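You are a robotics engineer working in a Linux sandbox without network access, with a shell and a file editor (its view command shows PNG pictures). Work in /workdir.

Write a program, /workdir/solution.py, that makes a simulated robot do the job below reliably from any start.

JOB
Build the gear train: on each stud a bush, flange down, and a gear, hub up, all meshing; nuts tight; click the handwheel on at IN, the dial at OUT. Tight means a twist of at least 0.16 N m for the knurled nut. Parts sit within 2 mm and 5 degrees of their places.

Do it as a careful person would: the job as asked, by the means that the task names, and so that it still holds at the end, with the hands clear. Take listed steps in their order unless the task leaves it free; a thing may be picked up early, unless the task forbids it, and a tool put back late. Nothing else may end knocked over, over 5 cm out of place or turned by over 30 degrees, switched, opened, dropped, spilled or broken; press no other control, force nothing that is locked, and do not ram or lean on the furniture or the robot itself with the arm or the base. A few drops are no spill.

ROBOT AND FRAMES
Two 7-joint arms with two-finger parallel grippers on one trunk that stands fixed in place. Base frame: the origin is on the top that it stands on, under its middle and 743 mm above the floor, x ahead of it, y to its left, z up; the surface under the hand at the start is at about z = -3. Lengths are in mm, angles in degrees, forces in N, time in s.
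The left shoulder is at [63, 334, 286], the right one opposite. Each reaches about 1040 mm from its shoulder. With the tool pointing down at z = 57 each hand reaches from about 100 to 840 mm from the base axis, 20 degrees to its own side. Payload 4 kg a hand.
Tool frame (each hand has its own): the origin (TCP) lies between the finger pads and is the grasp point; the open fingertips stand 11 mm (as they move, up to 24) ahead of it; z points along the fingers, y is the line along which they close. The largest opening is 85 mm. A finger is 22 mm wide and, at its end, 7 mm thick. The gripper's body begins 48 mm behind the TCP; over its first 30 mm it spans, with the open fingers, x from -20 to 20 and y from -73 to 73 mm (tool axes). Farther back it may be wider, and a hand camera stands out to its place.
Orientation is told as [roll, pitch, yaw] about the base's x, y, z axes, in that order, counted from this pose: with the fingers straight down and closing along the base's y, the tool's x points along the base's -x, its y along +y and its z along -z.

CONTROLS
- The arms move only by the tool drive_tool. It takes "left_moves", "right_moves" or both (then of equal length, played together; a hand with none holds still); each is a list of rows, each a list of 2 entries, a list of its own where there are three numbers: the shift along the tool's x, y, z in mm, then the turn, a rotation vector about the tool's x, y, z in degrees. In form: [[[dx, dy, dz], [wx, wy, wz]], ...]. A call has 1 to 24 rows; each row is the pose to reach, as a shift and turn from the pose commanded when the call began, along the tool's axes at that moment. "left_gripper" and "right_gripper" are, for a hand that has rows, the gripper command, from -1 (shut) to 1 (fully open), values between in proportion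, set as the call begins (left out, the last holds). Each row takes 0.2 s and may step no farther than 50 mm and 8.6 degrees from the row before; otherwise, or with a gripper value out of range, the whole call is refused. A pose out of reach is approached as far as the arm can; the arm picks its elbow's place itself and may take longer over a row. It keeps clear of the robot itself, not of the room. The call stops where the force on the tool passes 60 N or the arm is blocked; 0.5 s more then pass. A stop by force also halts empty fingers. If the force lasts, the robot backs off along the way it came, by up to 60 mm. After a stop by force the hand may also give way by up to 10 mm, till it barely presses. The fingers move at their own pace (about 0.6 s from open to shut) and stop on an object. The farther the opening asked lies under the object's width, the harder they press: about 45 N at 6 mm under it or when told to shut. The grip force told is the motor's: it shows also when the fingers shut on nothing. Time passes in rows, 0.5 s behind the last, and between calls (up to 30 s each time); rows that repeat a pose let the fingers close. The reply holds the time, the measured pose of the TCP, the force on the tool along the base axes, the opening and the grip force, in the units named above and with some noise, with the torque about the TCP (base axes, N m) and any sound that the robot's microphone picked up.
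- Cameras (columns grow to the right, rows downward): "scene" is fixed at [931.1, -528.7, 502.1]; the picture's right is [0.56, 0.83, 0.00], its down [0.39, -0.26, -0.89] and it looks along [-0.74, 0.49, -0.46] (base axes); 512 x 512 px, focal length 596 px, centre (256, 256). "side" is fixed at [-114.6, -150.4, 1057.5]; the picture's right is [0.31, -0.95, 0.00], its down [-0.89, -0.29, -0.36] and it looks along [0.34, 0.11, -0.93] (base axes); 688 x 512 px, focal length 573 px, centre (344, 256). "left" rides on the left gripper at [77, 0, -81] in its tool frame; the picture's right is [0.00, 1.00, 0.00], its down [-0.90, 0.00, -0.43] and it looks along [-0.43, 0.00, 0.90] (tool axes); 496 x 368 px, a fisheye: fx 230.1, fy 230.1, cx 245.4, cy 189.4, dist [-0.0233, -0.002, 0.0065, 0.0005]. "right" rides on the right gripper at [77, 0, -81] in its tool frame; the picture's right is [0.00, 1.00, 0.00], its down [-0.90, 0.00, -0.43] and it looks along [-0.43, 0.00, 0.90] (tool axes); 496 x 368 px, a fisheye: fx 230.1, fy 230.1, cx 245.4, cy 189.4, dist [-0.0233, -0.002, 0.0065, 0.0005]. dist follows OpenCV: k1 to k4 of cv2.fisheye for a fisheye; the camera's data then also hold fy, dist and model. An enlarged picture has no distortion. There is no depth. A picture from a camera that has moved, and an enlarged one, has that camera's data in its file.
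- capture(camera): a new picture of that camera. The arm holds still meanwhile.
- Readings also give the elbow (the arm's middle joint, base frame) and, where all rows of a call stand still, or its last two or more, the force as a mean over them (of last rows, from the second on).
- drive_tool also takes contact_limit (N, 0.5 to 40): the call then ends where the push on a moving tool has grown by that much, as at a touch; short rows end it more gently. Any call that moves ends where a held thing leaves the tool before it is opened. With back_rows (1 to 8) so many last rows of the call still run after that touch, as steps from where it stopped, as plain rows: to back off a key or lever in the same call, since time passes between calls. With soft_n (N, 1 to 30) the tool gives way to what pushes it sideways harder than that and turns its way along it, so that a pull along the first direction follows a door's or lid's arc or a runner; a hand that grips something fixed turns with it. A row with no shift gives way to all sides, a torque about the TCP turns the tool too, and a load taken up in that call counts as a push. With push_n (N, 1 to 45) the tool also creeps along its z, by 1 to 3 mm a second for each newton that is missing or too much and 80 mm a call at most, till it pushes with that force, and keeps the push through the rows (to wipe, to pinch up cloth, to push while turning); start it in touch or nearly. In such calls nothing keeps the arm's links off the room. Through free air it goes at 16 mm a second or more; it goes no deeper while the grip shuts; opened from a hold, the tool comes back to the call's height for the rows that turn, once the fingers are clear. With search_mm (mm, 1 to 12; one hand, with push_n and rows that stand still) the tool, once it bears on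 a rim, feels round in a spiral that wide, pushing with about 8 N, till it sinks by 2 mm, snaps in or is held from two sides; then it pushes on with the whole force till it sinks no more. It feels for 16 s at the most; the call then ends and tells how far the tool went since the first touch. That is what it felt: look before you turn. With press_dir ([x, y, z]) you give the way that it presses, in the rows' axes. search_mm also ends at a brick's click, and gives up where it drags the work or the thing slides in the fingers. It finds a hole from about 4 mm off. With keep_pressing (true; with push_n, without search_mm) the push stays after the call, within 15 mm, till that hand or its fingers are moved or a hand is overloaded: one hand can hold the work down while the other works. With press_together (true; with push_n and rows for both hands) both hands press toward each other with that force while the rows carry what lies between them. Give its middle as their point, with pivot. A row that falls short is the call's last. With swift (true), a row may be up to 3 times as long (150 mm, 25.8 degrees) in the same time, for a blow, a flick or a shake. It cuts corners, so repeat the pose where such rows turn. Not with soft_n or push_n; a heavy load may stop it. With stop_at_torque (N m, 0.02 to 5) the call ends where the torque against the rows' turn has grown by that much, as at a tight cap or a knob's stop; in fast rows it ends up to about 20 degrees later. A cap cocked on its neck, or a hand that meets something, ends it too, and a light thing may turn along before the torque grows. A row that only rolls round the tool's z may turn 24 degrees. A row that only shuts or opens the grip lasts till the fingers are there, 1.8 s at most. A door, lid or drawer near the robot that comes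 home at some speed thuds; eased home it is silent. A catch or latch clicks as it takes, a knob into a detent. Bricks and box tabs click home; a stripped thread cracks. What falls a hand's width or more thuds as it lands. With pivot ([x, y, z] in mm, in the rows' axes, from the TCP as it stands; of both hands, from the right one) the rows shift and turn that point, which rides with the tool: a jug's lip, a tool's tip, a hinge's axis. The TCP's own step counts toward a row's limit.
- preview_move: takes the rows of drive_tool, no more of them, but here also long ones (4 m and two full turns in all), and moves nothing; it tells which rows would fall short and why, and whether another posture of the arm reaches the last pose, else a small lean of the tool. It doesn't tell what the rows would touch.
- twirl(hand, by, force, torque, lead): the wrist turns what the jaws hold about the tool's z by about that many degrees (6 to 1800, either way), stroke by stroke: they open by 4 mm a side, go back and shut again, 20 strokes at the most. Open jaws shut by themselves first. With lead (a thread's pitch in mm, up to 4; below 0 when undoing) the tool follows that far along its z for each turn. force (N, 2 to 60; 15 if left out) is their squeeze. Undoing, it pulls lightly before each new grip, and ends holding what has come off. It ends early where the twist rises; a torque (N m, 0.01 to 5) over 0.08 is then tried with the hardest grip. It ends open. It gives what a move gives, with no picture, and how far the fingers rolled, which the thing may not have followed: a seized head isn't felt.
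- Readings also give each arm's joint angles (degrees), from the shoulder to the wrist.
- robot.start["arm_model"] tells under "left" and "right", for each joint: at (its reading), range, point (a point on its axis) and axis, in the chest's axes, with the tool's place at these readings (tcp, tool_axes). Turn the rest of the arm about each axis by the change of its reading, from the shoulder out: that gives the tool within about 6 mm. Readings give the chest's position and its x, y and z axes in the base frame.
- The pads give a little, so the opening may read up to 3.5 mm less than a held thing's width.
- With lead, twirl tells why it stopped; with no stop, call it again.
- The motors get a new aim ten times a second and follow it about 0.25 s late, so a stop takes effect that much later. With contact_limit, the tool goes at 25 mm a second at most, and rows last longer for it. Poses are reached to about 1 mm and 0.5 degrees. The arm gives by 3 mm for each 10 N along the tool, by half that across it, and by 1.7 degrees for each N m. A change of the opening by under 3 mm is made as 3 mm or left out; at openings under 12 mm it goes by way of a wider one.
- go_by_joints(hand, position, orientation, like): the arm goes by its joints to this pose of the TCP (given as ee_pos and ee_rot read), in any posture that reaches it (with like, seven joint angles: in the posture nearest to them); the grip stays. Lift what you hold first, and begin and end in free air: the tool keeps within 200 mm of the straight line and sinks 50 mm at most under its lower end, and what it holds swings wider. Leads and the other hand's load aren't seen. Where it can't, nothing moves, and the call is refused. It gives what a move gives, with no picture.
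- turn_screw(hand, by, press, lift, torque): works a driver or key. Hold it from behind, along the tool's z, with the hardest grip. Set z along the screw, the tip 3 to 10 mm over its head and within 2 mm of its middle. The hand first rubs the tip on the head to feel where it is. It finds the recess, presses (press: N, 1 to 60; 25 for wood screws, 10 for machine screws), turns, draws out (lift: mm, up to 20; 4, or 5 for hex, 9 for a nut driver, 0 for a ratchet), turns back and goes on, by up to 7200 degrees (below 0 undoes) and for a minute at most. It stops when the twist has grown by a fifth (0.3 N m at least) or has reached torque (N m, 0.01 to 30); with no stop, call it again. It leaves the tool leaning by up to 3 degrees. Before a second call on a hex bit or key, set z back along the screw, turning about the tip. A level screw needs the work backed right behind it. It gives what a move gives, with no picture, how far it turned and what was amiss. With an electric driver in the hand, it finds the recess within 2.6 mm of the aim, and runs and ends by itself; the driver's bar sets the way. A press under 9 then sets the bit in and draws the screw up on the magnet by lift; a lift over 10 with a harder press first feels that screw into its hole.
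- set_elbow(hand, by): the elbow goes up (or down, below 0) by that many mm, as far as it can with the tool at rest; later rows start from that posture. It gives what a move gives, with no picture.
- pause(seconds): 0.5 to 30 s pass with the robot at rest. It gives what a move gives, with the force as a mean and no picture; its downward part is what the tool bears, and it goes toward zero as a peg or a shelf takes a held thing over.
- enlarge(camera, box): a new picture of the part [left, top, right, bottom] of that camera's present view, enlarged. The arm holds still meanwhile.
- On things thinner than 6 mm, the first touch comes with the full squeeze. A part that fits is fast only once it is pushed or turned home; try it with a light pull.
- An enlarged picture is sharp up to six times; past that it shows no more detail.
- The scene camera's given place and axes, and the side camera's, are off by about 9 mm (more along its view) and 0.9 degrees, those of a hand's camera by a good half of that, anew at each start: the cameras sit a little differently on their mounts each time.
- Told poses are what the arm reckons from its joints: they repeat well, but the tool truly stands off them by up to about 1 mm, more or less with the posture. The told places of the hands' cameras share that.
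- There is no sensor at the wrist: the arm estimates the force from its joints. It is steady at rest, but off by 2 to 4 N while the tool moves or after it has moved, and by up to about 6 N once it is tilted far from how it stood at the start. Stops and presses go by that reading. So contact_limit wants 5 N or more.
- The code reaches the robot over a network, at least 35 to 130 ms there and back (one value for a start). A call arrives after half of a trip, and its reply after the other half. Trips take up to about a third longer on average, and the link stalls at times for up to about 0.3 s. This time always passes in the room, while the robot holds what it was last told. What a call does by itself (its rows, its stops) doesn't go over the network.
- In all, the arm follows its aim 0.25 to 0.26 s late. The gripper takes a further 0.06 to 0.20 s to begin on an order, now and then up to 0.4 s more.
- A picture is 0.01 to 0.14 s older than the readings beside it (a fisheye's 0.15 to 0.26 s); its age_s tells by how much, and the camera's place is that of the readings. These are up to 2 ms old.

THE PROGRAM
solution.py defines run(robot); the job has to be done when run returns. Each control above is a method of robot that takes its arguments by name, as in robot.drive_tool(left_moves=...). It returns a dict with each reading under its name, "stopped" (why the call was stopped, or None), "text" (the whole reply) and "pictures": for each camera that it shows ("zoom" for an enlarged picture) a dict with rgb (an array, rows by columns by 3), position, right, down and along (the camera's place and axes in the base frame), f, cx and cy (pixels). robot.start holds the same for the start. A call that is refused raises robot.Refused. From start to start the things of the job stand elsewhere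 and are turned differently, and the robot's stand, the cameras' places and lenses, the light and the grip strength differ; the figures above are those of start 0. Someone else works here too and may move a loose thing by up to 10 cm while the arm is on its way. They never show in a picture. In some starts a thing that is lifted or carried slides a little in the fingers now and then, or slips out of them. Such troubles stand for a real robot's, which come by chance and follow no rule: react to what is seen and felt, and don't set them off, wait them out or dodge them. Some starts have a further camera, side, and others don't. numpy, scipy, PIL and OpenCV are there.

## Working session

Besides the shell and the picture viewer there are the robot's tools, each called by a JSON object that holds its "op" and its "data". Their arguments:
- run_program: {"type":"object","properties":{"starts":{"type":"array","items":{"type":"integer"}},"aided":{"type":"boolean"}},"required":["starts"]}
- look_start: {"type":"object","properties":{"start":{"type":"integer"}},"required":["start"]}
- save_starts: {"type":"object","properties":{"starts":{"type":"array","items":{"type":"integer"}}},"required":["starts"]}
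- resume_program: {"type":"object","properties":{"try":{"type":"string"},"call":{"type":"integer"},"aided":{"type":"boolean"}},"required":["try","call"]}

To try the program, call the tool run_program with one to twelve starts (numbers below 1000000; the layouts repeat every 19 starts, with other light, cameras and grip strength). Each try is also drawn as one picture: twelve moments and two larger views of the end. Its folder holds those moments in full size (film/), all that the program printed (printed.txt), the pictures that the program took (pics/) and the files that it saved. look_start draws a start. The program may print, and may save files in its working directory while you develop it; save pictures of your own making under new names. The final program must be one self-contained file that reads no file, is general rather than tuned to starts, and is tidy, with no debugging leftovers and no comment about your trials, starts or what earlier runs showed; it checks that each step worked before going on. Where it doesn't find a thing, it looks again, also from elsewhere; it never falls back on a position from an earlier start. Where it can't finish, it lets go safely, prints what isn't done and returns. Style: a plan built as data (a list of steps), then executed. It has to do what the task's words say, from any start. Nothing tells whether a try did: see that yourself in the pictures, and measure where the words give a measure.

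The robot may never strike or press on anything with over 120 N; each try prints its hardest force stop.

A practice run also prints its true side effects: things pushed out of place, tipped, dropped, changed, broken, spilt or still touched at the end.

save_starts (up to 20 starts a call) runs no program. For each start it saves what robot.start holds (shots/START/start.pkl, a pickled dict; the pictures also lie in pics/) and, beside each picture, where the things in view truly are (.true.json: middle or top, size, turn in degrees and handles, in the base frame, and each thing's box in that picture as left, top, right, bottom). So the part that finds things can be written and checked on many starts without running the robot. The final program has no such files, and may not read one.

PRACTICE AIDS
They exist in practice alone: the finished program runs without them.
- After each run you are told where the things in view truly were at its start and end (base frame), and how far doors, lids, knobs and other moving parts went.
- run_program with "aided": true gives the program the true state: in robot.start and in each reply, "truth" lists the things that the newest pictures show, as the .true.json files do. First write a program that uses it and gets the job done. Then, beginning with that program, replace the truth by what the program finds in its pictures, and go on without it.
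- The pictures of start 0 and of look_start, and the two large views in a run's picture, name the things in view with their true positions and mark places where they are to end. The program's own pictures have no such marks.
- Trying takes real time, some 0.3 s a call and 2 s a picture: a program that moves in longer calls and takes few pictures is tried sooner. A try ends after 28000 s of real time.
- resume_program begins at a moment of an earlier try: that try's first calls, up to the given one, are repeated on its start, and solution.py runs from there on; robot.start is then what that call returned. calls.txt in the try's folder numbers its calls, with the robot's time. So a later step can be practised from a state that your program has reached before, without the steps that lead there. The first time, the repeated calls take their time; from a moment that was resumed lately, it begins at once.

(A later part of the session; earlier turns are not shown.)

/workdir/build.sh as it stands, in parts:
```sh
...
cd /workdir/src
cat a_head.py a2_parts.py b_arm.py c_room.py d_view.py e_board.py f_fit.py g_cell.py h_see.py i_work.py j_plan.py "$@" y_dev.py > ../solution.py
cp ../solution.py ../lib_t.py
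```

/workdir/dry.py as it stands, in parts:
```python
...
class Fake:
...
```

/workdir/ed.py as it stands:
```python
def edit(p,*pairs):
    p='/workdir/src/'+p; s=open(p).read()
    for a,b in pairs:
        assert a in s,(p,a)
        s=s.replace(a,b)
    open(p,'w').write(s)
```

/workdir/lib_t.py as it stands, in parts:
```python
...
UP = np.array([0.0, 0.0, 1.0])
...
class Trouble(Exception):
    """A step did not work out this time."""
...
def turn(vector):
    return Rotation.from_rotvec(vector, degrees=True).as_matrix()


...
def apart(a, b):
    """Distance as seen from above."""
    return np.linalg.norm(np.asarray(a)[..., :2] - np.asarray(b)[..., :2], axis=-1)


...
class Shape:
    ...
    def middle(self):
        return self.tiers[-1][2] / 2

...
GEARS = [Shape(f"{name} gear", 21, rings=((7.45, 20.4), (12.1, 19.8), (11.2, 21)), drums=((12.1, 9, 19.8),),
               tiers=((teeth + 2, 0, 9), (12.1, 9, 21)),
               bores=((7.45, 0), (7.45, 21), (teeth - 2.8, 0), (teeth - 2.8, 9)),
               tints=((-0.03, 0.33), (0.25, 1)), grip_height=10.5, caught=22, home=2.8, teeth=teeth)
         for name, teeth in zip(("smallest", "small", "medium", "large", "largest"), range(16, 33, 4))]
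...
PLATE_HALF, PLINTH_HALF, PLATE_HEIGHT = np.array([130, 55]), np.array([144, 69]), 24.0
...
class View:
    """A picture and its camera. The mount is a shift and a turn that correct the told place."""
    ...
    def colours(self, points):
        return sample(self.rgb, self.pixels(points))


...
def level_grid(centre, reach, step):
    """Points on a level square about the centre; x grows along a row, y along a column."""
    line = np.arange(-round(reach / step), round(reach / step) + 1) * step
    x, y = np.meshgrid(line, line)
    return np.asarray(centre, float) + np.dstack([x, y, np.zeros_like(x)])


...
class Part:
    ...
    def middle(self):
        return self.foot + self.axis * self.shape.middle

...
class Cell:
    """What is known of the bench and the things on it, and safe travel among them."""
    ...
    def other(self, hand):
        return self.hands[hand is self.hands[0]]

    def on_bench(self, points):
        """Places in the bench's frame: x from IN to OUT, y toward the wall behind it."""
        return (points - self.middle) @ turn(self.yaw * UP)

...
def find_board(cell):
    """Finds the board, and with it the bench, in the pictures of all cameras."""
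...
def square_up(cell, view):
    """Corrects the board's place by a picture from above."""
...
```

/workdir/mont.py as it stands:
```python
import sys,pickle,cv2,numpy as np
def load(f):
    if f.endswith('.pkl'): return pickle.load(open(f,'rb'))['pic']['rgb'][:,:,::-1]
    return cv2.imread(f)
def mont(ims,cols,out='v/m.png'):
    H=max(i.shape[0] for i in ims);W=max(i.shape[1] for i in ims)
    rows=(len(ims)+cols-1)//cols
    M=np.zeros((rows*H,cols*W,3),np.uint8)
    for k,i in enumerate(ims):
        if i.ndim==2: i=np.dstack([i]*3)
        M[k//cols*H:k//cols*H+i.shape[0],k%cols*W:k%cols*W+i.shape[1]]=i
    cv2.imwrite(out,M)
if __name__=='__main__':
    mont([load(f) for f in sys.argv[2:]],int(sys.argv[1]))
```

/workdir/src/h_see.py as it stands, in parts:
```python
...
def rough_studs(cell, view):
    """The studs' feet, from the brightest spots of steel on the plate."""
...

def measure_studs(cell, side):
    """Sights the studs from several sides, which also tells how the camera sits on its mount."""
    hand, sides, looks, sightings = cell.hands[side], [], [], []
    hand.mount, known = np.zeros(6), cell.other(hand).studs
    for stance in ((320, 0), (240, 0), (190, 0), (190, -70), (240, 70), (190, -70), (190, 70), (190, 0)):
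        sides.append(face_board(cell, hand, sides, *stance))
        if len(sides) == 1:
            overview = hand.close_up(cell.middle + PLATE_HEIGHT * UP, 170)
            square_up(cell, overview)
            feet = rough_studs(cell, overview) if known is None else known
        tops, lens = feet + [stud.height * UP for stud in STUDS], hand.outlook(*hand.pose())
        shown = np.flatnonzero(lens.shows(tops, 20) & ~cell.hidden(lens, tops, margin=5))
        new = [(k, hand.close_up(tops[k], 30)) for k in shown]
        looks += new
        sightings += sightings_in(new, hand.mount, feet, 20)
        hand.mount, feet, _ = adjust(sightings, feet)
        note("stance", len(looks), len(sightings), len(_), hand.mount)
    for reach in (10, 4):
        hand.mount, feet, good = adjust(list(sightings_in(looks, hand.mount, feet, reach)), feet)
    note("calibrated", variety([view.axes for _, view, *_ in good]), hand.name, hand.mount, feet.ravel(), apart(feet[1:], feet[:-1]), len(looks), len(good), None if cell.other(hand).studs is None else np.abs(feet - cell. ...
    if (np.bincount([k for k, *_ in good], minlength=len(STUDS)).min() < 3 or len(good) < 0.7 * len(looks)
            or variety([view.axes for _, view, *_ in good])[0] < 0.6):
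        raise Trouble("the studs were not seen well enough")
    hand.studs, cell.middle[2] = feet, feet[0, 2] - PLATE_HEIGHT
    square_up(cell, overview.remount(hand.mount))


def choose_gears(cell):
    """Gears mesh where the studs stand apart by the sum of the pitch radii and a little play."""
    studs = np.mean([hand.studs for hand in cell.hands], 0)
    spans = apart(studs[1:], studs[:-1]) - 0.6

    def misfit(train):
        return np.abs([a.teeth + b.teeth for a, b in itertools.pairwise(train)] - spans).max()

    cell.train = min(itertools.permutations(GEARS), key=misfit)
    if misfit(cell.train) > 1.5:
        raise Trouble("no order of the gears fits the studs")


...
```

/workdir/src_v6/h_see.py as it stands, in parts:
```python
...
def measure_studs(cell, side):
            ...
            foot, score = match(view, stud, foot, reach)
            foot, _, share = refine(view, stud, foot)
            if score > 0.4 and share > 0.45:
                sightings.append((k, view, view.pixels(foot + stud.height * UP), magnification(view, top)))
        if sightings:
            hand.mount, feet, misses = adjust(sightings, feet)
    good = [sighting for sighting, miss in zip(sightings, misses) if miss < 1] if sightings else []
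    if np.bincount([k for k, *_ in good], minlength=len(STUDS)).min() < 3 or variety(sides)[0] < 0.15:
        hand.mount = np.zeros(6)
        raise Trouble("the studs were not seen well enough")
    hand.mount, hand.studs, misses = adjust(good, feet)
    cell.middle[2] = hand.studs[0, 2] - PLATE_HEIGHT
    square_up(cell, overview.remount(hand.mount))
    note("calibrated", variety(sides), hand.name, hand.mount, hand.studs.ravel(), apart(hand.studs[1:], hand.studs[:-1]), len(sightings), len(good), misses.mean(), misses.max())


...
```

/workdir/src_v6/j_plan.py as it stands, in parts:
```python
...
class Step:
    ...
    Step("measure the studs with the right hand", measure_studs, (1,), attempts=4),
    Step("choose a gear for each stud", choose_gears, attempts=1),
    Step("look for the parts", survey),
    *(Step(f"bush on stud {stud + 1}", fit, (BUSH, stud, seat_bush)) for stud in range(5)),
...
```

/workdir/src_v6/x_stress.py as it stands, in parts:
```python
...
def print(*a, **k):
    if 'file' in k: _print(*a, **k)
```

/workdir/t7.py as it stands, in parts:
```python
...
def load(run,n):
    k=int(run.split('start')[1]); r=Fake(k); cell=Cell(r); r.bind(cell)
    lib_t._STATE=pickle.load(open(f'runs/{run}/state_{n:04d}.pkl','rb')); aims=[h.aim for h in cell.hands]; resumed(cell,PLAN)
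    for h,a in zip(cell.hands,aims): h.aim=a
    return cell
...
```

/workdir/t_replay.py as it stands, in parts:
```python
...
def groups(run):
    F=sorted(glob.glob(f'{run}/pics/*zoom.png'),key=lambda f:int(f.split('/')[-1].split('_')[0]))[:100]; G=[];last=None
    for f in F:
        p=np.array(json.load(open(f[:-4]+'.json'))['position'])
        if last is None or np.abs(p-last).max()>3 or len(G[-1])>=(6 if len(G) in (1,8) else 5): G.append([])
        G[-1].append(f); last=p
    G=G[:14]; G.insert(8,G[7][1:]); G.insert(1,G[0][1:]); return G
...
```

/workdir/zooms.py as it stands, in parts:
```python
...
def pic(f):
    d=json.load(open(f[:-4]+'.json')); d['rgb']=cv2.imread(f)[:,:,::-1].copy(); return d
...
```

```bash
cd /workdir && cat src/i_work.py
```

```text
# ---------------------------------------------------------------- taking and putting down

def lifted(cell, places, hanging=45):
    """The places, raised till what hangs so far under them is where the arms travel."""
    return places + np.c_[(cell.middle[2] + cell.CRUISE + 20 + hanging - places[:, 2]).clip(0)] * UP


def stances(axis, leans):
    """For a load with this axis in the tool, put down at these leans: the upward direction in the
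    tool, and the drawback. Tilted by up to 75 degrees, the load falls on its foot or its side."""
    ups = tool_axes(0, leans)[:, 2]
    tilts = np.degrees(np.arccos(np.clip(ups @ axis, -1, 1)))
    return ups, np.interp(tilts, [0, 20, 60, 75, 90, 180], [0, 0.5, 1.5, 3, 6, 5]) + np.abs(leans) / 500


def standing_grips(part):
    """Width, fingertip places, tool axes and drawbacks of the grips on an upright part."""
    yaws, leans = combinations(np.arange(0, 360, 15),
                               [0, 15, -15, 30, -30, 45, 60] if part.stud is None else [0])
    axes = tool_axes(yaws, leans)
    edge = -np.clip(0.3 * leans, -6, 6)
    height = part.shape.grip_height + (11 - np.abs(edge)) * np.abs(axes[:, 2, 0])
    tips = part.foot + height[:, None] * part.axis - edge[:, None] * axes[:, :, 0]
    return part.shape.width, tips, axes, (leans != 0) + np.abs(leans) / 125


def tumbled_grips(part):
    """The same for a part on its side or on its head: the best grips let it be stood up."""
    yaws, leans = combinations(bearing(part.axis) + np.arange(0, 360, 12),
                               [-30, -15, 0, 15, 30, 45, 55, 60, 65])
    axes = tool_axes(yaws, leans)
    axes = axes[np.abs(part.axis @ axes)[:, 1] < 0.42]
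    slender = part.shape is BUSH and part.axis[2] > -0.7
    radius, low, high = (BUSH.width / 2, BUSH.height / 2, BUSH.height) if slender else max(part.shape.tiers)
    tips = part.foot + part.axis * (low + high) / 2 + 8 * axes[:, :, 2]
    tips[:, 2] = np.maximum(tips[:, 2], part.bottom() + 2 + 11 * np.abs(axes[:, 2, 0]))
    drawbacks = [stances(axis, np.arange(-45, 61, 5))[1].min() + 4 * abs(axis[1])
                 for axis in part.axis @ axes]
    return 2 * radius, tips, axes, drawbacks + np.abs(axes[:, 2, 0]) / 2


def rough_grips(part):
    """The same for grips by the ends or with the edge of the pads, to carry a part into the open."""
    yaws, leans, edges, depths = combinations(bearing(part.axis) + np.arange(0, 360, 15),
                                              [-25, 0, 25, 50], [-8, -4, 0, 4, 8], [6, 1, -3.5])
    axes = tool_axes(yaws, leans)
    tips = part.middle() + depths[:, None] * axes[:, :, 2] + edges[:, None] * axes[:, :, 0]
    tips[:, 2] = np.maximum(tips[:, 2], part.bottom() + 2 + 11 * np.abs(axes[:, 2, 0]))
    along = np.abs(part.axis @ axes)[:, 1]
    width = max(2 * part.shape.radius, part.shape.height)
    askew = along * np.sqrt(1.001 - along ** 2)
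    return width, tips, axes, np.abs(leans) / 50 + (edges / 7) ** 2 + ((6 - depths) / 7) ** 2 + 4 * askew


def grips(cell, part, hands, kind):
    """Ways to a part: from free air, by way of a look, to a grip of this kind."""
    width, tips, axes, drawbacks = kind(part)
    places = tips[:, None] - (fingertip(width) + np.c_[[120, 55, 25, 0]]) * axes[:, None, :, 2]
    places[:, 0] = lifted(cell, places[:, 0])
    things = cell.things_near(part.foot, [other for other in cell.parts if apart(other.foot, part.foot) < 6])
    for stud, foot in zip(STUDS, cell.hands[0].studs):
        things += Part(stud, foot).solids() if 6 < apart(foot, part.foot) < 200 else []
    ways = []
    for hand, play in itertools.product(cell.hands, (20, 7)):
        if play == 20 or not any(way.hand is hand for way in ways):
            costs = 250 / (1 + cell.attempt) * (drawbacks + (hand not in hands) + (play < 20))
            costs += cell.whim(len(costs))
            ways += cell.ways(hand, places, axes, costs, min(width + play, 85), things)
    return ways


def approach(cell, part, hands):
    """Travels to a part or, if that is hemmed in, to a loose one beside it; returns part and way."""
    beside = [other for other in cell.parts if other.stud is None and part.stud is None
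              and 0 < apart(other.foot, part.foot) < other.shape.radius + part.shape.radius + 45]
    for each in [part] + sorted(beside, key=lambda other: apart(other.foot, part.foot)):
        proper = standing_grips if each.upright() else tumbled_grips
        for kind in (proper, rough_grips) if each.stud is None else (proper,):
            ways = grips(cell, each, hands, kind)
            if ways:
                return each, cell.enter(ways, f"the {each.shape.name}")
    raise cell.lose(part, "leaves no room for the fingers")


def sight(cell, hand, part):
    """Looks at a part again and tells how far it is from where it was thought to be."""
    shape = seen = part.shape
    view = hand.close_up(part.foot + 0.6 * shape.height * part.axis, shape.radius + 22)
    if part.stud is not None:
        foot, score = match_along(view, shape, hand.studs[part.stud], UP, shape.home - 3, 42)
        note("on stud", shape.name, foot - hand.studs[part.stud], score, true_at(foot)); keep("done", view, foot=foot, name=shape.name, stud=hand.studs[part.stud])
    elif part.upright():
        seen, foot, score, _ = recognise(view, part.foot, 14)
    else:
        foot, score = best_foot(view, shape.all_round(), level_grid(part.foot, 10, 0.5), part.axis, 0.6)
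        keep("tumbled", view, foot=part.foot, axis=part.axis, name=shape.name); note("tumbled sight", foot - part.foot, score)
    if score < (0.36 if part.upright() else 0.25) or seen is not shape:
        raise cell.lose(part, "is not where it was")
    shift, part.foot, part.mark = foot - part.foot, foot, find_mark(view, shape, foot)
    return shift


def grasp(cell, part, hands):
    """Grips a part; if that can be, with one of these hands and from straight above."""
    part, way = approach(cell, part, hands)
    shape, hand = part.shape, way.hand
    note("take", shape.name, hand.name, part.foot, "lean", np.degrees(np.arcsin(way.axes[0, 2, 0])), way.cost)
    hand.glide(way.places[1], way.axes[1], opening=max(way.opening, shape.width + 20))
    hand.way_out = [way.places[0]]
    places = way.places + sight(cell, hand, part)
    hand.way_out.insert(0, places[1])
    hand.glide(places[1], opening=way.opening)
    hand.glide(places[3], step=5, contact_limit=10)
    if np.linalg.norm(hand.aim[0] - places[3]) > 3:
        hand.withdraw()
        spot_parts(cell, hand)
        raise cell.lose(part, "was not reached, for the fingers met something")
    hand.grip(0)
    good = abs(hand.width() + 1 - shape.width) < 3.5 if part.upright() else hand.width() > THINNEST
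    if good and part.upright() and part.stud is None:
        view = hand.close_up(part.foot + 14 * part.axis, shape.width / 2 + 16)
        foot, score = match(view, shape, part.foot, 5, part.axis)
        part.foot, good = refine(view, shape, foot, part.axis)[0], score > 0.3
        keep("grip", view, foot=part.foot, pose=hand.pose(), name=shape.name); note("grip score", score)
    note("gripped", hand.width(), (part.foot - hand.pose()[0]) @ hand.pose()[1], "true", true_load(hand))
    if not good:
        hand.grip(way.opening)
        raise cell.lose(part, "is not between the fingers")
    cell.parts.remove(part)
    hand.hold(part)
    return hand


def lift_clear(cell, hand):
    """Lifts the held part. A leaning hand first rises gently, as far as there is room above it."""
    place, axes = hand.aim
    if axes[2, 2] > -0.99 or not hand.held().upright():
        places = place + np.c_[5:55:5] * UP
        q, good = hand.arm.follow(np.tile(hand.joints(), (len(places), 1)), places, axes)
        rise = 5 * np.cumprod(good & (cell.gaps(hand, q, things=[]) > 2)).sum() * UP
        hand.way_out[0] = hand.way_out[0] + rise
        for aim in (place + rise, hand.way_out[0]):
            hand.glide(aim, step=5, contact_limit=25)
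    hand.withdraw()


def well_held(hand):
    """Measures how far the held part has slid, and tells whether the grip is still good."""
    part = hand.held()
    shape = part.shape
    view = hand.close_up(part.foot + 12 * part.axis, shape.width / 2 + 18)
    before = hand.held().foot
    part.foot, score = match_along(view, shape, before, part.axis, -12, 4)
    note("held", hand.width(), "slid", (before - part.foot) @ hand.pose()[1], score, "true", true_load(hand)); keep("load", view, foot=before, axis=part.axis, pose=hand.pose(), name=shape.name)
    if score < 0.3:
        return False
    hand.load.foot = hand.load.foot + hand.load.axis * (part.axis @ (part.foot - before))
    return fingertip(shape.width) - hand.load.foot[2] + shape.drums[0][2] > 6


def deliveries(cell, hand, load, feet, costs=0.0):
    """Ways to stand a load upright, with its foot at one of these places."""
    index, yaws = combinations(np.arange(len(feet)), np.arange(0.0, 360, 15))
    axes = turn(yaws[:, None] * UP) @ righting(POINTING_DOWN @ load.axis) @ POINTING_DOWN
    places = (feet[index] - axes @ load.foot)[:, None] + np.c_[[60, 30, 0]] * UP
    places[:, 0] = lifted(cell, places[:, 0], (load.shape.radius - axes[:, 2] @ load.middle()).clip(45))
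    things = cell.things_near(feet, [part for part in cell.parts if apart(part.foot, feet).min() < 6])
    costs = np.broadcast_to(costs, len(feet))[index] + cell.whim(len(yaws))
    return cell.ways(hand, places, axes, costs, load.shape.width + 12, things)


def free_spots(cell, shape):
    """Spots on the bench with room for a part, that both hands reach well; and their costs."""
    spots = level_grid(np.r_[400, 0, cell.middle[2]], 280, 20).reshape(-1, 3)
    room = np.min([solid.distance(spots + 5 * UP) for solid in cell.things_near(spots) + cell.clutter], 0)
    room = np.minimum(room, (BENCH_HALF - 40 - np.abs(cell.on_bench(spots)[:, :2])).min(1))
    costs = (np.max([np.abs(apart(spots, hand.arm.shoulder) - 500) for hand in cell.hands], 0)
             + 8 * (shape.radius + 65 - room).clip(0) + 5 * (220 - apart(spots, UP)).clip(0))
    best = np.argsort(costs + cell.whim(len(costs)))[:12]
    return spots[best], costs[best]


def put_aside(cell, hand):
    """Puts the held part on a free spot, as upright as can be."""
    load, opening = hand.load, hand.width() + 20
    shape, (spots, costs) = load.shape, free_spots(cell, load.shape)
    ups, drawbacks = stances(load.axis, np.arange(-55, 71, 5))
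    ways = []
    for drawback, up in sorted(zip(250 * drawbacks, ups), key=itemgetter(0)):
        if len(ways) < 100:
            stand = Part(shape, load.foot - up * shape.depth(up @ load.axis), up)
            ways += deliveries(cell, hand, stand, spots, costs + drawback)
    way = cell.enter(ways, f"put the {shape.name} down")
    hand.way_out = [way.places[0]]
    hand.glide(way.places[2] + 55 * UP, way.axes[2])
    hand.glide(way.places[2] - 2 * UP, step=2.5, contact_limit=7)
    part = hand.held()
    note("put aside", np.degrees(np.arccos(min(part.axis[2], 1))), part.foot, part.bottom() - cell.middle[2], true_load(hand))
    if part.bottom() > cell.middle[2] + 14:
        cell.clutter.append(Solid(part.foot, (50, 50, 50), 50))
        raise Trouble(f"something is in the way under the {shape.name}")
    hand.load = None
    hand.grip(opening)
    if part.axis[2] > 0.94:
        cell.parts.append(Part(shape, np.r_[part.foot[:2], cell.middle[2]]))
    else:
        cell.lost = part
    hand.way_out.insert(0, hand.aim[0] - 45 * hand.aim[1][:, 2])
    hand.withdraw()


def empty_hands(cell):
    for hand in cell.hands:
        if hand.load:
            put_aside(cell, hand)


def find_lost(cell):
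    if cell.lost:
        hunt(cell, cell.lost, 150)
        cell.lost = None


def loose_part(cell, shape):
    """The loose part of this shape to take next; it is looked for if need be."""
    def known():
        return [part for part in cell.parts if part.shape is shape and part.stud is None]

    find_lost(cell)
    if not known():
        survey(cell, 350)
    if not known():
        cell.parts = [part for part in cell.parts if part.stud is not None]
        survey(cell)
    if not known():
        hunt(cell, Part(shape, cell.middle), 600)
    if not known():
        raise Hopeless(f"no {shape.name} is to be seen")
    return min(known(), key=lambda part: (part.upright(), apart(part.foot, cell.middle)))


def fetch(cell, shape, stud):
    """Brings a part of this shape over a stud, held from straight above; returns the hand."""
    def to_stud(hand, load):
        return deliveries(cell, hand, load, hand.studs[[stud]] + shape.home * UP)

    model = Part(shape, (fingertip(shape.width) + shape.grip_height) * UP, -UP)
    able = [hand for hand in cell.hands if to_stud(hand, model)]
    for _ in range(6):
        empty_hands(cell)
        hand = grasp(cell, loose_part(cell, shape), able)
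        lift_clear(cell, hand)
        straight = hand.load.axis[2] < -0.99 and abs(hand.load.foot[0]) < 3
        if straight and hand in able and hand.load.shape is shape:
            hand.way_out = [cell.enter(to_stud(hand, hand.load), f"stud {stud + 1}").places[0]]
            lower(hand, stud, STUDS[stud].height + 14)
            if well_held(hand):
                return hand
            hand.withdraw()
    raise Trouble(f"no good grip on the {shape.name}")


# ---------------------------------------------------------------- fitting

def lower(hand, stud, level, offset=0.0, **manner):
    """Moves the held part, upright, to a level on a stud's axis."""
    axes = righting(hand.aim[1] @ hand.load.axis) @ hand.aim[1]
    hand.glide(hand.studs[stud] + offset + level * UP - axes @ hand.load.foot, axes, **manner)
    note("lower", level, (hand.held().foot - hand.studs[stud]) @ axes * [1, 1, -1], hand.reading("contact_force") @ axes) if "contact_limit" in manner else None


def let_go(cell, hand, stud):
    """Opens the fingers and notes that the part is on its stud."""
    part, hand.load = replace(hand.held(), axis=UP, stud=stud), None
    cell.parts.append(part)
    hand.grip(part.shape.width + 12)
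    return part


def line_up_teeth(cell, hand, stud):
    """Turns the held gear so that its teeth stand over the gaps of the gear before it."""
    before, gear = cell.fitted(cell.train[stud - 1], stud - 1), hand.held()
    line = bearing(hand.studs[stud] - hand.studs[stud - 1])
    phase = sum(part.shape.teeth * (bearing(part.mark) - line) for part in (before, gear))
    twist(hand, (180 - phase % 360) / gear.shape.teeth)


def start_on(cell, shape, stud):
    """Fetches a part and feels it over the rim that it has to pass; returns the hand."""
    hand, offset = fetch(cell, shape, stud), 0.0
    if shape.teeth and stud:
        line_up_teeth(cell, hand, stud)
    lower(hand, stud, STUDS[stud].height + 5, step=4)
    for reach in (2.5, 4, None):
        lower(hand, stud, shape.home - 2, offset, step=1.5, contact_limit=14 if shape.teeth else 10)
        if hand.level() < shape.caught:
            return hand
        if reach:
            hand.glide(hand.aim[0], push_n=14, search_mm=reach)
            offset = (hand.held().foot - hand.studs[stud]) * [0.6, 0.6, 0]
    raise Trouble(f"the {shape.name} does not go over stud {stud + 1}")


def press(hand, travel, force=52):
    """Pushes down, harder and harder, till something snaps, the force is borne or the tool has
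    gone so far. Tells whether it snapped. The push stays."""
    floor = hand.pose()[0][2] - travel
    for _ in range(30):
        lacking = force - np.linalg.norm(hand.reading("contact_force"))
        _D.setdefault("press", []).append(f"{hand.pose()[0][2] - floor - travel:.1f}:{force - lacking:.0f}")
        if lacking < 3 or hand.pose()[0][2] < floor:
            break
        reply = hand.glide(hand.aim[0] - min(0.3 * lacking, 4) * UP, step=2.1)
        if any(sound in str(reply.get("heard")) for sound in ("snap", "click")):
            note("press", *_D.pop("press"), "SNAP", hand.load and hand.level(), true_load(hand))
            return True
    note("press", *_D.pop("press"), hand.load and hand.level(), true_load(hand))
    return False


def ease_off(hand, lift=0.0):
    hand.glide(np.r_[hand.aim[0][:2], hand.pose()[0][2] + lift])


def twist(hand, angle):
    """Turns the tool about the upright, anticlockwise as seen from above."""
    hand.glide(hand.aim[0], turn(angle * UP) @ hand.aim[1])


def seat_bush(cell, hand, stud):
    """Pushes the bush till its flange lies on the plate."""
    if hand.level() > BUSH.home + 1.2:
        press(hand, hand.level() - BUSH.home + 6, 30)
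    return hand.level() < BUSH.home + 3


def mesh_gear(cell, hand, stud):
    """Pushes the gear home on its bush. Wringing eases the fit, and teeth that meet are lifted
    and turned past each other."""
    shape = hand.load.shape
    for force in (36, 40, 44, 48, 48, 50, 52, 52):
        press(hand, hand.level() - shape.home + 6, force)
        stuck_at = hand.level()
        for angle in (4, -8, 4):
            twist(hand, angle)
        note("wrung", stuck_at, hand.level(), true_load(hand))
        if hand.level() > stuck_at - 0.5:
            if hand.level() < shape.home + 1:
                return True
            ease_off(hand, 3)
            twist(hand, 140 / shape.teeth)
    return False


def proves_tight(hand):
    """Twists the nut on with the hardest grip, and tells whether it bears more than enough. The
    torque reading scatters from move to move, so means are compared: fingers open, then shut."""
    def torque_after(angle):
        twist(hand, angle)
        return hand.reading("wrist_torque")[2]

    idle, torques, borne = np.mean([torque_after(1.2) for _ in range(20)]), [], 0
    hand.grip(0)
    while len(torques) < 16 and borne < 2 * TIGHT:
        torques.append(torque_after(-2) - idle)
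        borne = max(borne, sum(torques[-6:]) / 6)
    note("proof", idle, borne, np.array(torques), hand.reading("grasp_force"))
    hand.grip(NUT.width + 12)
    print(f"The nut bears {borne:.2f} N m.")
    return borne > 1.25 * TIGHT


def tighten_nut(cell, hand, stud):
    """Spins the nut down its thread till the twist rises to the torque."""
    nut, seat = let_go(cell, hand, stud), hand.studs[stud, 2] + NUT.home
    nut.foot[:2] = hand.studs[stud, :2]
    over = (fingertip(NUT.width) + NUT.grip_height) * UP
    hand.glide(nut.foot + over, step=2)
    for _ in range(5):
        reply = hand.act("twirl", hand=hand.name, by=1800, torque=NUT_TORQUE, lead=THREAD_PITCH)
        nut.foot[2] = max(nut.foot[2] - THREAD_PITCH * reply.get("fingers rolled", 0) / 360, seat)
        note("twirl", hand.pose()[0] - nut.foot, nut.foot[2] - hand.studs[0, 2], hand.joints()[6], true_load(hand))
        hand.glide(nut.foot + over, righting(-hand.aim[1][:, 2]) @ hand.aim[1])
        if reply["stopped"]:
            break
    return proves_tight(hand)


def click_on(cell, hand, stud):
    """Pushes a wheel till it clicks; if the grip gives first, the shut fingers press on its face."""
    if press(hand, 5):
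        return True
    ease_off(hand)
    wheel = let_go(cell, hand, stud)
    over = hand.studs[stud] - 2 * wheel.mark + (wheel.shape.home + WHEEL_FACE + fingertip(0)) * UP
    angle = (bearing(wheel.mark) - bearing(hand.aim[1][:, 0]) + 90) % 180 - 90 if wheel.mark.any() else 0
    hand.glide(over + 30 * UP)
    hand.glide(over + 30 * UP, turn(angle * UP) @ hand.aim[1], opening=0)
    hand.glide(over - 2 * UP, step=2, contact_limit=8)
    return press(hand, 5) or hand.pose()[0][2] < over[2] + 1.5


def fit(cell, shape, stud, drive_home):
    """Puts a part on its stud, or grips it there again, drives it home and looks at it."""
    find_lost(cell)
    shape = shape or cell.train[stud]
    part = cell.fitted(shape, stud)
    hand = grasp(cell, part, cell.hands) if part else start_on(cell, shape, stud)
    try:
        felt_home = drive_home(cell, hand, stud)
    finally:
        ease_off(hand)
        part = let_go(cell, hand, stud) if hand.load else cell.fitted(shape, stud)
    hand.glide(hand.aim[0] + 40 * UP)
    hand.grip(shape.width + 30)
    sight(cell, hand, part)
    hand.withdraw()
    if not felt_home or part.foot[2] > hand.studs[stud, 2] + shape.home + 4.5:
        raise Trouble(f"the {shape.name} is not home yet")
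```

```bash
cd /workdir && grep -h "calibrated.* right" runs/*/log.txt | sed 's/.*\[\([^]]*\)\]$/\1/' | awk '{m=$1; if($2>m)m=$2; if($3>m)m=$3; print m}' | sort -n | tr '\n' ' '; echo; grep -l "studs with the left hand:" runs/*/printed.txt; echo --; grep -l "studs with the right hand:" runs/*/printed.txt; ls runs | wc -l; grep -h "stance 5 " runs/041*/log.txt | cut -c1-40
```

```text
calibrated calibrated calibrated calibrated calibrated calibrated calibrated calibrated calibrated calibrated calibrated calibrated calibrated calibrated calibrated calibrated calibrated calibrated calibrated calibrated calibrated calibrated calibrated calibrated calibrated calibrated calibrated calibrated calibrated calibrated calibrated calibrated calibrated calibrated calibrated calibrated calibrated calibrated calibrated calibrated calibrated calibrated calibrated calibrated calibrated calibrated calibrated calibrated calibrated calibrated calibrated calibrated calibrated calibrated calibrated calibrated calibrated calibrated calibrated calibrated calibrated calibrated calibrated calibrated calibrated calibrated calibrated calibrated calibrated calibrated calibrated 0.53 0.56 0.97 0.98 1.2 1.36 1.48 16.03 33.15 40.49 
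runs/023_start103/printed.txt
runs/027_start103/printed.txt
--
runs/016_start16/printed.txt
runs/041_start106/printed.txt
133
[12 8s] stance 5 5 5 [ 0.01 -0.03  0.08 
[80 90s] stance 5 5 5 [-0.8  -1.56  0.23
[12 7s] stance 5 5 5 [-0.04 -0.09  0.11 
[81 92s] stance 5 4 4 [-2.35 -0.68 -0.08
[148 169s] stance 5 5 5 [-2.59 -0.49 -0.
[220 280s] stance 5 3 3 [-0.7   0.27 -0.
[13 9s] stance 5 5 5 [-0.01 -0.03  0.04 
[81 89s] stance 5 5 5 [-0.76  0.62 -0.46
[13 10s] stance 5 5 5 [-0.02 -0.02  0.09
[86 104s] stance 5 5 5 [-1.17 -0.02  0.7
[12 6s] stance 5 5 5 [-0.04 -0.02  0.06 
[98 136s] stance 5 5 5 [ 1.6   1.78  0.3
[12 7s] stance 5 5 5 [-0.01 -0.06  0.08 
[82 98s] stance 5 5 5 [-0.74 -0.77  0.  
[17 22s] stance 5 5 5 [-0.05 -0.05  0.06
[86 127s] stance 5 4 4 [ 0.88  2.38  0.4
[12 5s] stance 5 5 5 [-0.03  0.03  0.05 
[94 129s] stance 5 5 5 [-1.03  0.17 -0.2
```

```bash
cd /workdir && grep -h "calibrated" runs/038_start21[23]/log.txt | cut -c1-300; grep -h "studs with" runs/023_start103/printed.txt runs/027_start103/printed.txt runs/016_start16/printed.txt; cat zooms.py; ls runs/041_start106/pics | head -20; ls runs/041_start106; ls -d runs/0{23,33,38}*
```

```text
measure the studs with the left hand: stopped (left hand): the arm was blocked (upper arm on something outside); the commanded pose is now the measured one
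measure the studs with the left hand: stopped (left hand): the arm was blocked (forearm on something outside); the commanded pose is now the measured one
measure the studs with the right hand: the studs were not seen well enough
import glob,json,numpy as np,cv2,sys
from mont import mont
def pic(f):
    d=json.load(open(f[:-4]+'.json')); d['rgb']=cv2.imread(f)[:,:,::-1].copy(); return d
def sheet(run,nums,size=200,cols=8,out='v/m.png'):
    ims=[]
    for n in nums:
        for f in glob.glob(f'runs/{run}/pics/{n:03d}_*.png')[:1]:
            i=cv2.resize(cv2.imread(f),(size,size),interpolation=cv2.INTER_AREA); cv2.putText(i,str(n),(3,14),0,.5,(255,0,255),2); ims.append(i)
    mont(ims,cols,out)
000_left.json
000_left.png
000_right.json
000_right.png
000_scene.json
000_scene.png
000_side.json
000_side.png
001_scene.json
001_scene.png
002_right.json
002_right.png
003_left.json
003_left.png
004_side.json
004_side.png
008_zoom.json
008_zoom.png
009_zoom.json
009_zoom.png
arm_model.pkl
calls.txt
film
film.png
legs.txt
log.txt
pics
printed.txt
solution.py
state_0000.pkl
state_0004.pkl
state_0068.pkl
state_0140.pkl
state_0212.pkl
state_0280.pkl
runs/023_start100
runs/023_start101
runs/023_start102
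runs/023_start103
runs/023_start104
runs/023_start105
runs/023_start106
runs/023_start107
runs/023_start108
runs/023_start109
runs/023_start110
runs/023_start111
runs/033_start200
runs/033_start201
runs/033_start202
runs/033_start203
runs/033_start204
runs/033_start205
runs/033_start206
runs/033_start207
runs/033_start208
runs/033_start209
runs/033_start210
runs/033_start211
runs/038_start212
runs/038_start213
runs/038_start214
runs/038_start215
runs/038_start216
runs/038_start217
runs/038_start218
runs/038_start219
runs/038_start220
runs/038_start221
runs/038_start222
runs/038_start223grep: runs/038_start21[23]/log.txt: No such file or directory
```

```bash
cd /workdir && cp -r src src_v7 && python - <<'E'
from ed import edit
edit('h_see.py',
('''def measure_studs(cell, side):''','''def train_for(feet):
    """The order of the gears: they mesh where the studs stand apart by the sum of their pitch radii
    and a little play."""
    spans = apart(feet[1:], feet[:-1]) - 0.6

    def misfit(train):
        return np.abs([a.teeth + b.teeth for a, b in itertools.pairwise(train)] - spans).max()

    best = min(itertools.permutations(GEARS), key=misfit)
    if misfit(best) > 1.5:
        raise Trouble("no order of the gears fits the studs")
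    return best


def measure_studs(cell, side):'''),
('''    hand.mount, known = np.zeros(6), cell.other(hand).studs
''','''    hand.mount = np.zeros(6)
'''),
('''rough_studs(cell, overview) if known is None else known''','''rough_studs(cell, overview)'''),
('''    hand.studs, cell.middle[2] = feet, feet[0, 2] - PLATE_HEIGHT
''','''    cell.train = train_for(feet)
    hand.studs, cell.middle[2] = feet, feet[0, 2] - PLATE_HEIGHT
'''),
('''def choose_gears(cell):
    """Gears mesh where the studs stand apart by the sum of the pitch radii and a little play."""
    studs = np.mean([hand.studs for hand in cell.hands], 0)
    spans = apart(studs[1:], studs[:-1]) - 0.6

    def misfit(train):
        return np.abs([a.teeth + b.teeth for a, b in itertools.pairwise(train)] - spans).max()

    cell.train = min(itertools.permutations(GEARS), key=misfit)
    if misfit(cell.train) > 1.5:
        raise Trouble("no order of the gears fits the studs")
''','''def compare_hands(cell):
    """Both hands have to find the studs in the same places; till they do, they measure in turn."""
    if cell.attempt:
        measure_studs(cell, cell.attempt % 2)
    if np.abs(cell.hands[0].studs - cell.hands[1].studs).max() > 4:
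        raise Trouble("the hands disagree on where the studs are")
'''))
edit('j_plan.py',('''    Step("choose a gear for each stud", choose_gears, attempts=1),
''','''    Step("compare the two measurements", compare_hands, attempts=5),
'''))
E
./build.sh; grep -h "calibrated" runs/023_start10[01]/log.txt | cut -c1-330; nproc
(for r in runs/0{33,38}_*; do echo $r; done) | xargs -P 4 -n 3 timeout 560 python t_replay.py 2>&1 | cut -c1-250
```

```text
[60 56s] calibrated [0.97 6.43 6.46] left [  0.17  -2.85 -15.19  -0.61  -1.21  -0.06] [244.61 261.42  15.8  263.38 221.56  15.8  239.4  179.64  15.8  266.15 133.89  15.8  244.64  81.27  15.8 ] [44.06 48.29 53.   56.84] 27 25 0.52 1.08
[117 122s] calibrated [0.94 5.42 5.7 ] right [-4.79 -4.37  6.81  0.04 -0.12 -0.26] [242.94 261.9   17.09 262.16 221.99  17.09 238.33 179.81  17.09 265.04 134.63  17.09 244.41  82.18  17.09] [44.3  48.45 52.48 56.36] 33 33 0.15 0.37
[59 72s] calibrated [0.94 6.46 6.51] left [ 0.15  1.42  1.9  -0.1   0.1   0.34] [483.06  30.4   15.41 445.41   7.09  15.41 401.    26.16  15.41 359.08  -5.18  15.41 304.78   9.68  15.41] [44.29 48.33 52.34 56.29] 33 33 0.12 0.34
[118 156s] calibrated [0.98 6.28 6.41] right [-0.56 -0.88 -5.9   0.3  -0.37 -0.  ] [482.95  30.57  15.55 445.25   7.06  15.55 400.73  26.15  15.55 358.78  -5.31  15.55 304.35   9.46  15.55] [44.43 48.44 52.44 56.39] 35 35 0.13 0.39
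2
033_start200 1 [ 4.9 37.3] [ 0.7 -0.5 -2.9 -0.2 -0.2  0.3] 39 39 | 1 [ 5.2 37. ] [-3.   2.6  1.8 -0.7  0.4  0.1] 40 40 [0.37 0.19 0.08]
033_start209 1 [ 4.9 37.1] [ 4.1  2.4  6.9 -0.3  0.4  0.2] 40 40 | 1 [ 4.8 36.2] [ 3.8  2.6 13.4 -0.6  0.2  0.3] 37 37 [0.57 0.08 0.05]
033_start203 1 [ 4.9 39. ] [-0.1 -2.8  8.2  0.5 -0.2 -0.8] 40 40 | 1 [ 5.3 39.9] [-4.2  1.2  0.6 -0.3  0.   0. ] 40 40 [0.33 0.6  0.75]
033_start206 1 [ 4.9 37.2] [-2.9  0.8  1.1  0.2 -0.2  0.1] 40 40 | 1 [ 4.5 36.9] [ 1.2  4.3  9.9  0.5 -0.1 -0.3] 39 39 [0.23 0.44 0.28]
      stress [(1, 40), (1, 39)] [np.float64(0.01), np.float64(0.0)]
      stress [('the studs were not seen well enough', 19), (1, 37)] [None, np.float64(0.0)]
      stress [(1, 39), (1, 40)] [np.float64(0.01), np.float64(0.01)]
      stress [(1, 40), (1, 40)] [np.float64(0.01), np.float64(0.01)]
033_start207 1 [ 5.  35.9] [-1.7  0.6 -1.2  0.4 -0.6  0.8] 40 40 | 1 [ 5.2 37. ] [ 3.8 -1.  -3.8  0.3  0.4 -0.1] 40 40 [1.41 0.99 0.35]
033_start210 1 [ 4.2 35.1] [ 0.3 -0.4  4.3  0.1  0.1  0.2] 38 38 | 1 [ 5.2 35.6] [-0.6  3.8 -1.   0.7  0.4  0.7] 40 40 [0.64 0.75 0.34]
033_start201 1 [ 4.9 37.5] [ 0.2 -3.4  3.8  0.  -0.4  0.1] 40 40 | 1 [ 6.4 33.5] [-1.4  6.1  6.2 -0.   0.1  0.3] 38 38 [1.35 1.89 0.28]
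033_start204 1 [ 4.2 34.5] [ 0.5 -2.1  5.5 -0.3  0.2  0.1] 38 38 | 1 [ 5.1 38.8] [ 3.   4.7 -2.2  0.2 -0.4 -0.1] 39 39 [0.65 1.33 0.41]
      stress [(1, 40), (1, 38)] [np.float64(0.01), np.float64(0.01)]
      stress [(1, 38), (1, 39)] [np.float64(0.02), np.float64(0.01)]
      stress [(1, 40), (1, 40)] [np.float64(0.0), np.float64(0.01)]
      stress [(1, 38), (1, 40)] [np.float64(0.01), np.float64(0.01)]
033_start202 1 [ 4.9 34.5] [ 2.8 -2.  -0.4  0.1  0.1  0.2] 39 39 | 1 [ 4.5 36.4] [-1.2 -5.   7.1 -0.4  0.5 -0.5] 37 37 [0.23 0.85 1.27]
033_start208 1 [ 4.9 37.2] [ 2.2 -0.2 -0.5 -0.6 -0.6 -0.2] 40 40 | 1 [ 5.2 36.5] [ 0.9  1.2  3.3 -0.1  0.7 -0.3] 39 39 [0.31 0.63 0.13]
033_start211 1 [ 4.9 35.5] [-1.5  1.  -7.1  0.2 -0.3 -0.4] 40 40 | the studs were not seen well enough [ 1.5 10.3] [0.4 1.5 3.4 0.5 0.1 0.2] 40 18 [51.15 45.39  0.51]
033_start205 1 [ 3.6 31.3] [-6.4  0.7 11.3 -1.  -0.3 -0.1] 39 34 | 1 [ 5.3 36.9] [-6.  -4.3  3.5  0.2  0.1  0. ] 40 40 [1.03 1.03 0.22]
      stress [(1, 39), (1, 37)] [np.float64(0.01), np.float64(0.0)]
      stress [(1, 34), ('the studs were not seen well enough', 25)] [np.float64(0.05), None]
      stress [(1, 40), ('the studs were not seen well enough', 15)] [np.float64(0.03), None]
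      stress [(1, 40), (1, 39)] [np.float64(0.01), np.float64(0.0)]
038_start212 1 [ 4.7 37.5] [ 0.8  2.3 -4.1  0.1 -0.   0.4] 40 40 | 1 [ 3.9 38.6] [-1.3  6.8  9.  -0.2  0.   0. ] 40 40 [0.51 0.19 0.24]
038_start215 1 [ 4.4 32.4] [ 1.1  2.7 -4.9  0.6  0.2  0.6] 38 38 | 1 [ 5.1 31.2] [-2.7 -1.3  2.9 -0.2  0.3  0.5] 39 39 [1.32 0.16 0.6 ]
038_start221 1 [ 4.9 35.4] [ 0.9 -0.2 -2.7 -0.5  0.2 -0.4] 40 40 | the studs were not seen well enough [ 3.2 18. ] [-4.  -2.5  3.2 -0.2  0.3 -0.2] 40 20 [50.1  48.36  0.28]
038_start218 1 [ 5.  35.4] [ 4.9 -0.4 -1.8  0.1  0.6  0.7] 40 40 | 1 [ 6.6 38.1] [ 3.  -3.7  3.1 -0.2 -0.2 -0.3] 40 40 [0.6  0.25 0.19]
      stress [(1, 38), (1, 39)] [np.float64(0.01), np.float64(0.01)]
      stress [(1, 40), (1, 40)] [np.float64(0.01), np.float64(0.01)]
      stress [(1, 40), (1, 40)] [np.float64(0.0), np.float64(0.02)]
038_start216 1 [ 4.5 33.6] [-0.8 -4.3  4.7 -0.1 -0.2 -0. ] 39 39 | 1 [ 6.7 36.4] [-3.1  2.3 -1.2  0.3 -0.3  0.4] 40 40 [0.19 0.9  0.43]
038_start213 1 [ 4.9 37.2] [ 4.3  2.   2.   0.2  0.  -0.6] 40 40 | 1 [ 5.9 32.2] [ 1.6  1.4 10.   0.1 -0.5  0.3] 38 38 [0.67 0.47 0.28]
   exc TypeError("unsupported operand type(s) for -: 'float' and 'NoneType'")
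038_start222 1 [ 4.9 38.3] [-7.4  0.4 -5.1  0.1 -0.1 -0.3] 40 40 | 1 [ 5.1 38.8] [-0.1  6.1  4.8 -0.3  0.1 -0.1] 39 39 [0.86 0.86 0.11]
038_start219 1 [ 4.8 38.1] [-1.7 -0.5 -8.7 -0.6 -0.1  0.5] 39 39 | 1 [ 5.2 37. ] [ 4.8  2.4 15.  -0.5  0.9 -0.2] 40 40 [0.24 0.15 0.14]
      stress [(1, 39), (1, 40)] [np.float64(0.01), np.float64(0.01)]
      stress [(1, 40), (1, 38)] [np.float64(0.0), np.float64(0.04)]
      stress [(1, 40), ('the studs were not seen well enough', 14)] [np.float64(0.02), None]
      stress [(1, 39), (1, 40)] [np.float64(0.01), np.float64(0.01)]
038_start217 1 [ 4.9 38.1] [ 2.   1.9 -4.5  0.   0.1 -0.1] 40 40 | 1 [ 5.3 39.4] [ 2.1 -0.8 -2.8  0.1  0.2 -0.7] 40 40 [1.32 0.55 0.35]
038_start223 1 [ 4.2 34.5] [ 4.1 -4.2 -9.7 -0.2  0.3 -0.1] 38 38 | 1 [ 5.3 39.8] [ 1.4  4.6 -4.4  0.   0.4  0.3] 40 40 [0.77 0.12 0.01]
038_start214 1 [ 4.8 35. ] [ 2.4  2.4  1.7 -0.4 -0.5 -0.2] 39 39 | 1 [ 4.8 37.8] [ 0.4  6.5 -1.1 -0.2  0.  -0.4] 39 39 [0.29 0.18 0.71]
038_start220 1 [ 4.9 36.9] [-3.4  3.3 -3.8  0.6  0.1 -0.3] 40 40 | the studs were not seen well enough [ 3.2 18.3] [ 0.5 -4.6 -3.2 -0.1  0.1  0.2] 40 20 [48.6  26.66  0.58]
      stress [(1, 40), (1, 40)] [np.float64(0.07), np.float64(0.0)]
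      stress [(1, 38), ('the studs were not seen well enough', 17)] [np.float64(0.02), None]
      stress [(1, 39), ('the studs were not seen well enough', 9)] [np.float64(0.01), None]
      stress [(1, 40), ('the studs were not seen well enough', 20)] [np.float64(0.03), None]
```

```bash
cd /workdir && cat > t_rough.py <<'E'
import sys,pickle
from t_replay import *
class Stop(Exception): pass
D=[]
for run in sorted(glob.glob('runs/033_*')+glob.glob('runs/038_*')):
    r=Fake(0); r.start=dict(r.start,pictures={f.split('_')[-1][:-4]:pic(f) for f in glob.glob(f'{run}/pics/000_*.png')})
    cell=Cell(r); cell.hidden=lambda v,p,*a,**k:np.zeros(np.shape(p)[:-1],bool); find_board(cell)
    G=groups(run)
    for side,g in enumerate((G[0],G[8])):
        D.append((run,side,g[0],cell.middle.copy(),cell.yaw))
pickle.dump(D,open('rough.pkl','wb'))
E
python t_rough.py; cat > t_rough2.py <<'E'
import sys,pickle
from t_replay import *
D=pickle.load(open('rough.pkl','rb')); cell=Cell(Fake(0)); ims=[]
for run,side,f,m,y in D:
    cell.middle,cell.yaw=m.copy(),y; v=View(pic(f)); square_up(cell,v); feet=rough_studs(cell,v)
    print(run[5:],side,apart(feet[1:],feet[:-1]).round(1),cell.on_bench(feet)[:,:2].round().astype(int).tolist())
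    if side and run[-3:] in ('211','220','221','205'):
        g=level_grid([0,0,0],135,.4)[170:-170]@turn(cell.yaw*UP).T+cell.middle+54*UP
        im=np.uint8(v.colours(g))[:,:,::-1].copy()
        for p in cell.on_bench(feet): cv2.circle(im,(int(p[0]/.4+338),int(p[1]/.4+168)),18,(255,0,255),1)
        ims.append(im)
mont(ims,2,'v/m.png')
E
python t_rough2.py
```

```text
033_start200 0 [41.8 48.5 53.5 53.7] [[-86, -5], [-49, 14], [-7, -11], [39, 17], [89, -4]]
033_start200 1 [43.  46.6 50.6 54.2] [[-87, -7], [-48, 12], [-8, -11], [37, 13], [87, -7]]
033_start201 0 [43.8 50.2 55.6 55. ] [[-90, -4], [-51, 17], [-8, -9], [40, 19], [90, -3]]
033_start201 1 [45.6 49.7 53.7 56.9] [[-88, -7], [-47, 14], [-4, -11], [43, 15], [95, -7]]
033_start202 0 [41.8 49.  53.5 53.8] [[-86, -4], [-49, 15], [-7, -10], [40, 17], [89, -5]]
033_start202 1 [40.3 51.  54.7 52.8] [[-89, 0], [-51, 13], [-7, -14], [40, 13], [91, -3]]
033_start203 0 [44.3 51.5 55.2 57.4] [[-89, -2], [-50, 18], [-5, -8], [43, 20], [95, -3]]
033_start203 1 [43.8 47.4 52.5 54.8] [[-88, -8], [-49, 11], [-7, -12], [38, 14], [89, -7]]
033_start204 0 [42.5 49.2 54.4 54.4] [[-89, -4], [-51, 15], [-8, -9], [39, 18], [89, -3]]
033_start204 1 [43.4 47.4 50.5 54.4] [[-84, -7], [-45, 12], [-5, -12], [39, 14], [89, -8]]
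033_start205 0 [43.5 51.  55.5 56.4] [[-88, -2], [-49, 18], [-5, -8], [43, 19], [94, -3]]
033_start205 1 [39.3 49.6 54.1 52.2] [[-88, -1], [-51, 11], [-8, -14], [39, 13], [89, -2]]
033_start206 0 [41.6 49.4 53.2 54.6] [[-89, -3], [-52, 16], [-9, -8], [37, 19], [87, -3]]
033_start206 1 [44.8 49.1 52.8 55.5] [[-88, -8], [-48, 13], [-5, -12], [40, 14], [92, -7]]
033_start207 0 [42.7 49.3 54.1 54.6] [[-89, -2], [-51, 16], [-8, -10], [39, 16], [89, -5]]
033_start207 1 [43.7 48.4 51.2 55. ] [[-89, -8], [-50, 11], [-8, -12], [37, 13], [87, -8]]
033_start208 0 [42.5 50.2 53.7 55. ] [[-88, -3], [-50, 17], [-7, -8], [40, 19], [90, -3]]
033_start208 1 [39.8 50.8 54.6 52.8] [[-87, 0], [-49, 13], [-6, -14], [42, 12], [92, -4]]
033_start209 0 [41.8 49.8 53.5 54.6] [[-87, -4], [-50, 15], [-7, -9], [39, 18], [89, -4]]
033_start209 1 [40.2 50.7 54.5 52.4] [[-88, -1], [-50, 11], [-6, -15], [41, 12], [91, -4]]
033_start210 0 [41.7 48.8 54.1 55. ] [[-88, -3], [-50, 15], [-8, -9], [39, 17], [90, -5]]
033_start210 1 [43.  46.5 50.5 53.8] [[-87, -9], [-48, 10], [-8, -12], [36, 13], [86, -8]]
033_start211 0 [41.  47.8 51.8 52.3] [[-83, -5], [-47, 14], [-6, -10], [39, 16], [87, -5]]
033_start211 1 [29.  39.  49.4 52.8] [[-87, 0], [-69, -23], [-51, 12], [-8, -13], [38, 13]]
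038_start212 0 [42.2 49.2 54.1 54.4] [[-87, -4], [-50, 16], [-8, -9], [39, 19], [89, -3]]
038_start212 1 [40.3 51.4 54.9 53.6] [[-88, -1], [-50, 13], [-6, -13], [42, 14], [93, -2]]
038_start213 0 [42.5 49.7 54.2 54.2] [[-89, -4], [-51, 16], [-8, -9], [39, 18], [89, -2]]
038_start213 1 [46.1 46.1 52.4 57. ] [[-91, -7], [-50, 15], [-8, -4], [40, 17], [93, -3]]
038_start214 0 [42.5 49.2 53.3 55.2] [[-88, -3], [-50, 15], [-7, -9], [39, 18], [90, -4]]
038_start214 1 [43.4 47.5 51.1 53.3] [[-85, -8], [-46, 11], [-5, -13], [39, 13], [88, -8]]
038_start215 0 [41.9 48.8 52.8 53.9] [[-88, -3], [-51, 15], [-8, -9], [37, 18], [87, -3]]
038_start215 1 [43.8 48.8 52.8 55.1] [[-89, -9], [-50, 12], [-7, -12], [38, 15], [89, -6]]
038_start216 0 [42.2 48.6 53.7 55.1] [[-88, -4], [-51, 16], [-9, -9], [37, 18], [88, -4]]
038_start216 1 [42.7 46.6 50.6 53.2] [[-84, -9], [-45, 10], [-5, -14], [39, 12], [88, -9]]
038_start217 0 [42.5 49.9 54.1 53.7] [[-89, -5], [-51, 14], [-7, -10], [39, 17], [88, -4]]
038_start217 1 [39.6 50.5 53.7 52.6] [[-87, 0], [-50, 13], [-6, -12], [40, 14], [90, -2]]
038_start218 0 [41.4 49.2 53.2 54.4] [[-88, -4], [-51, 15], [-9, -10], [37, 18], [87, -3]]
038_start218 1 [39.8 50.2 54.4 53.2] [[-89, -1], [-51, 12], [-8, -13], [39, 14], [90, -1]]
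038_start219 0 [40.6 47.5 51.5 52.8] [[-88, -6], [-52, 14], [-11, -10], [33, 16], [82, -4]]
038_start219 1 [44.1 49.4 53.6 55.9] [[-89, -6], [-50, 14], [-7, -11], [39, 16], [91, -5]]
038_start220 0 [41.6 48.9 52.8 53.7] [[-86, -4], [-49, 15], [-7, -10], [39, 16], [88, -6]]
038_start220 1 [27.  38.1 48.4 52.4] [[-84, -1], [-67, -22], [-48, 11], [-6, -13], [40, 12]]
038_start221 0 [42.7 49.  53.8 54.7] [[-90, -4], [-52, 16], [-9, -9], [37, 18], [87, -5]]
038_start221 1 [28.3 40.  51.2 54.7] [[-88, 0], [-71, -22], [-51, 13], [-7, -13], [41, 14]]
038_start222 0 [42.1 47.9 53.  54.8] [[-88, -4], [-51, 15], [-9, -9], [36, 18], [87, -3]]
038_start222 1 [43.8 47.9 51.6 54.4] [[-88, -7], [-49, 12], [-7, -12], [37, 14], [88, -6]]
038_start223 0 [40.8 47.4 51.3 53.1] [[-84, -5], [-48, 15], [-8, -10], [37, 16], [86, -5]]
038_start223 1 [42.5 47.  50.5 52.2] [[-85, -9], [-47, 10], [-6, -13], [38, 13], [86, -7]]
```

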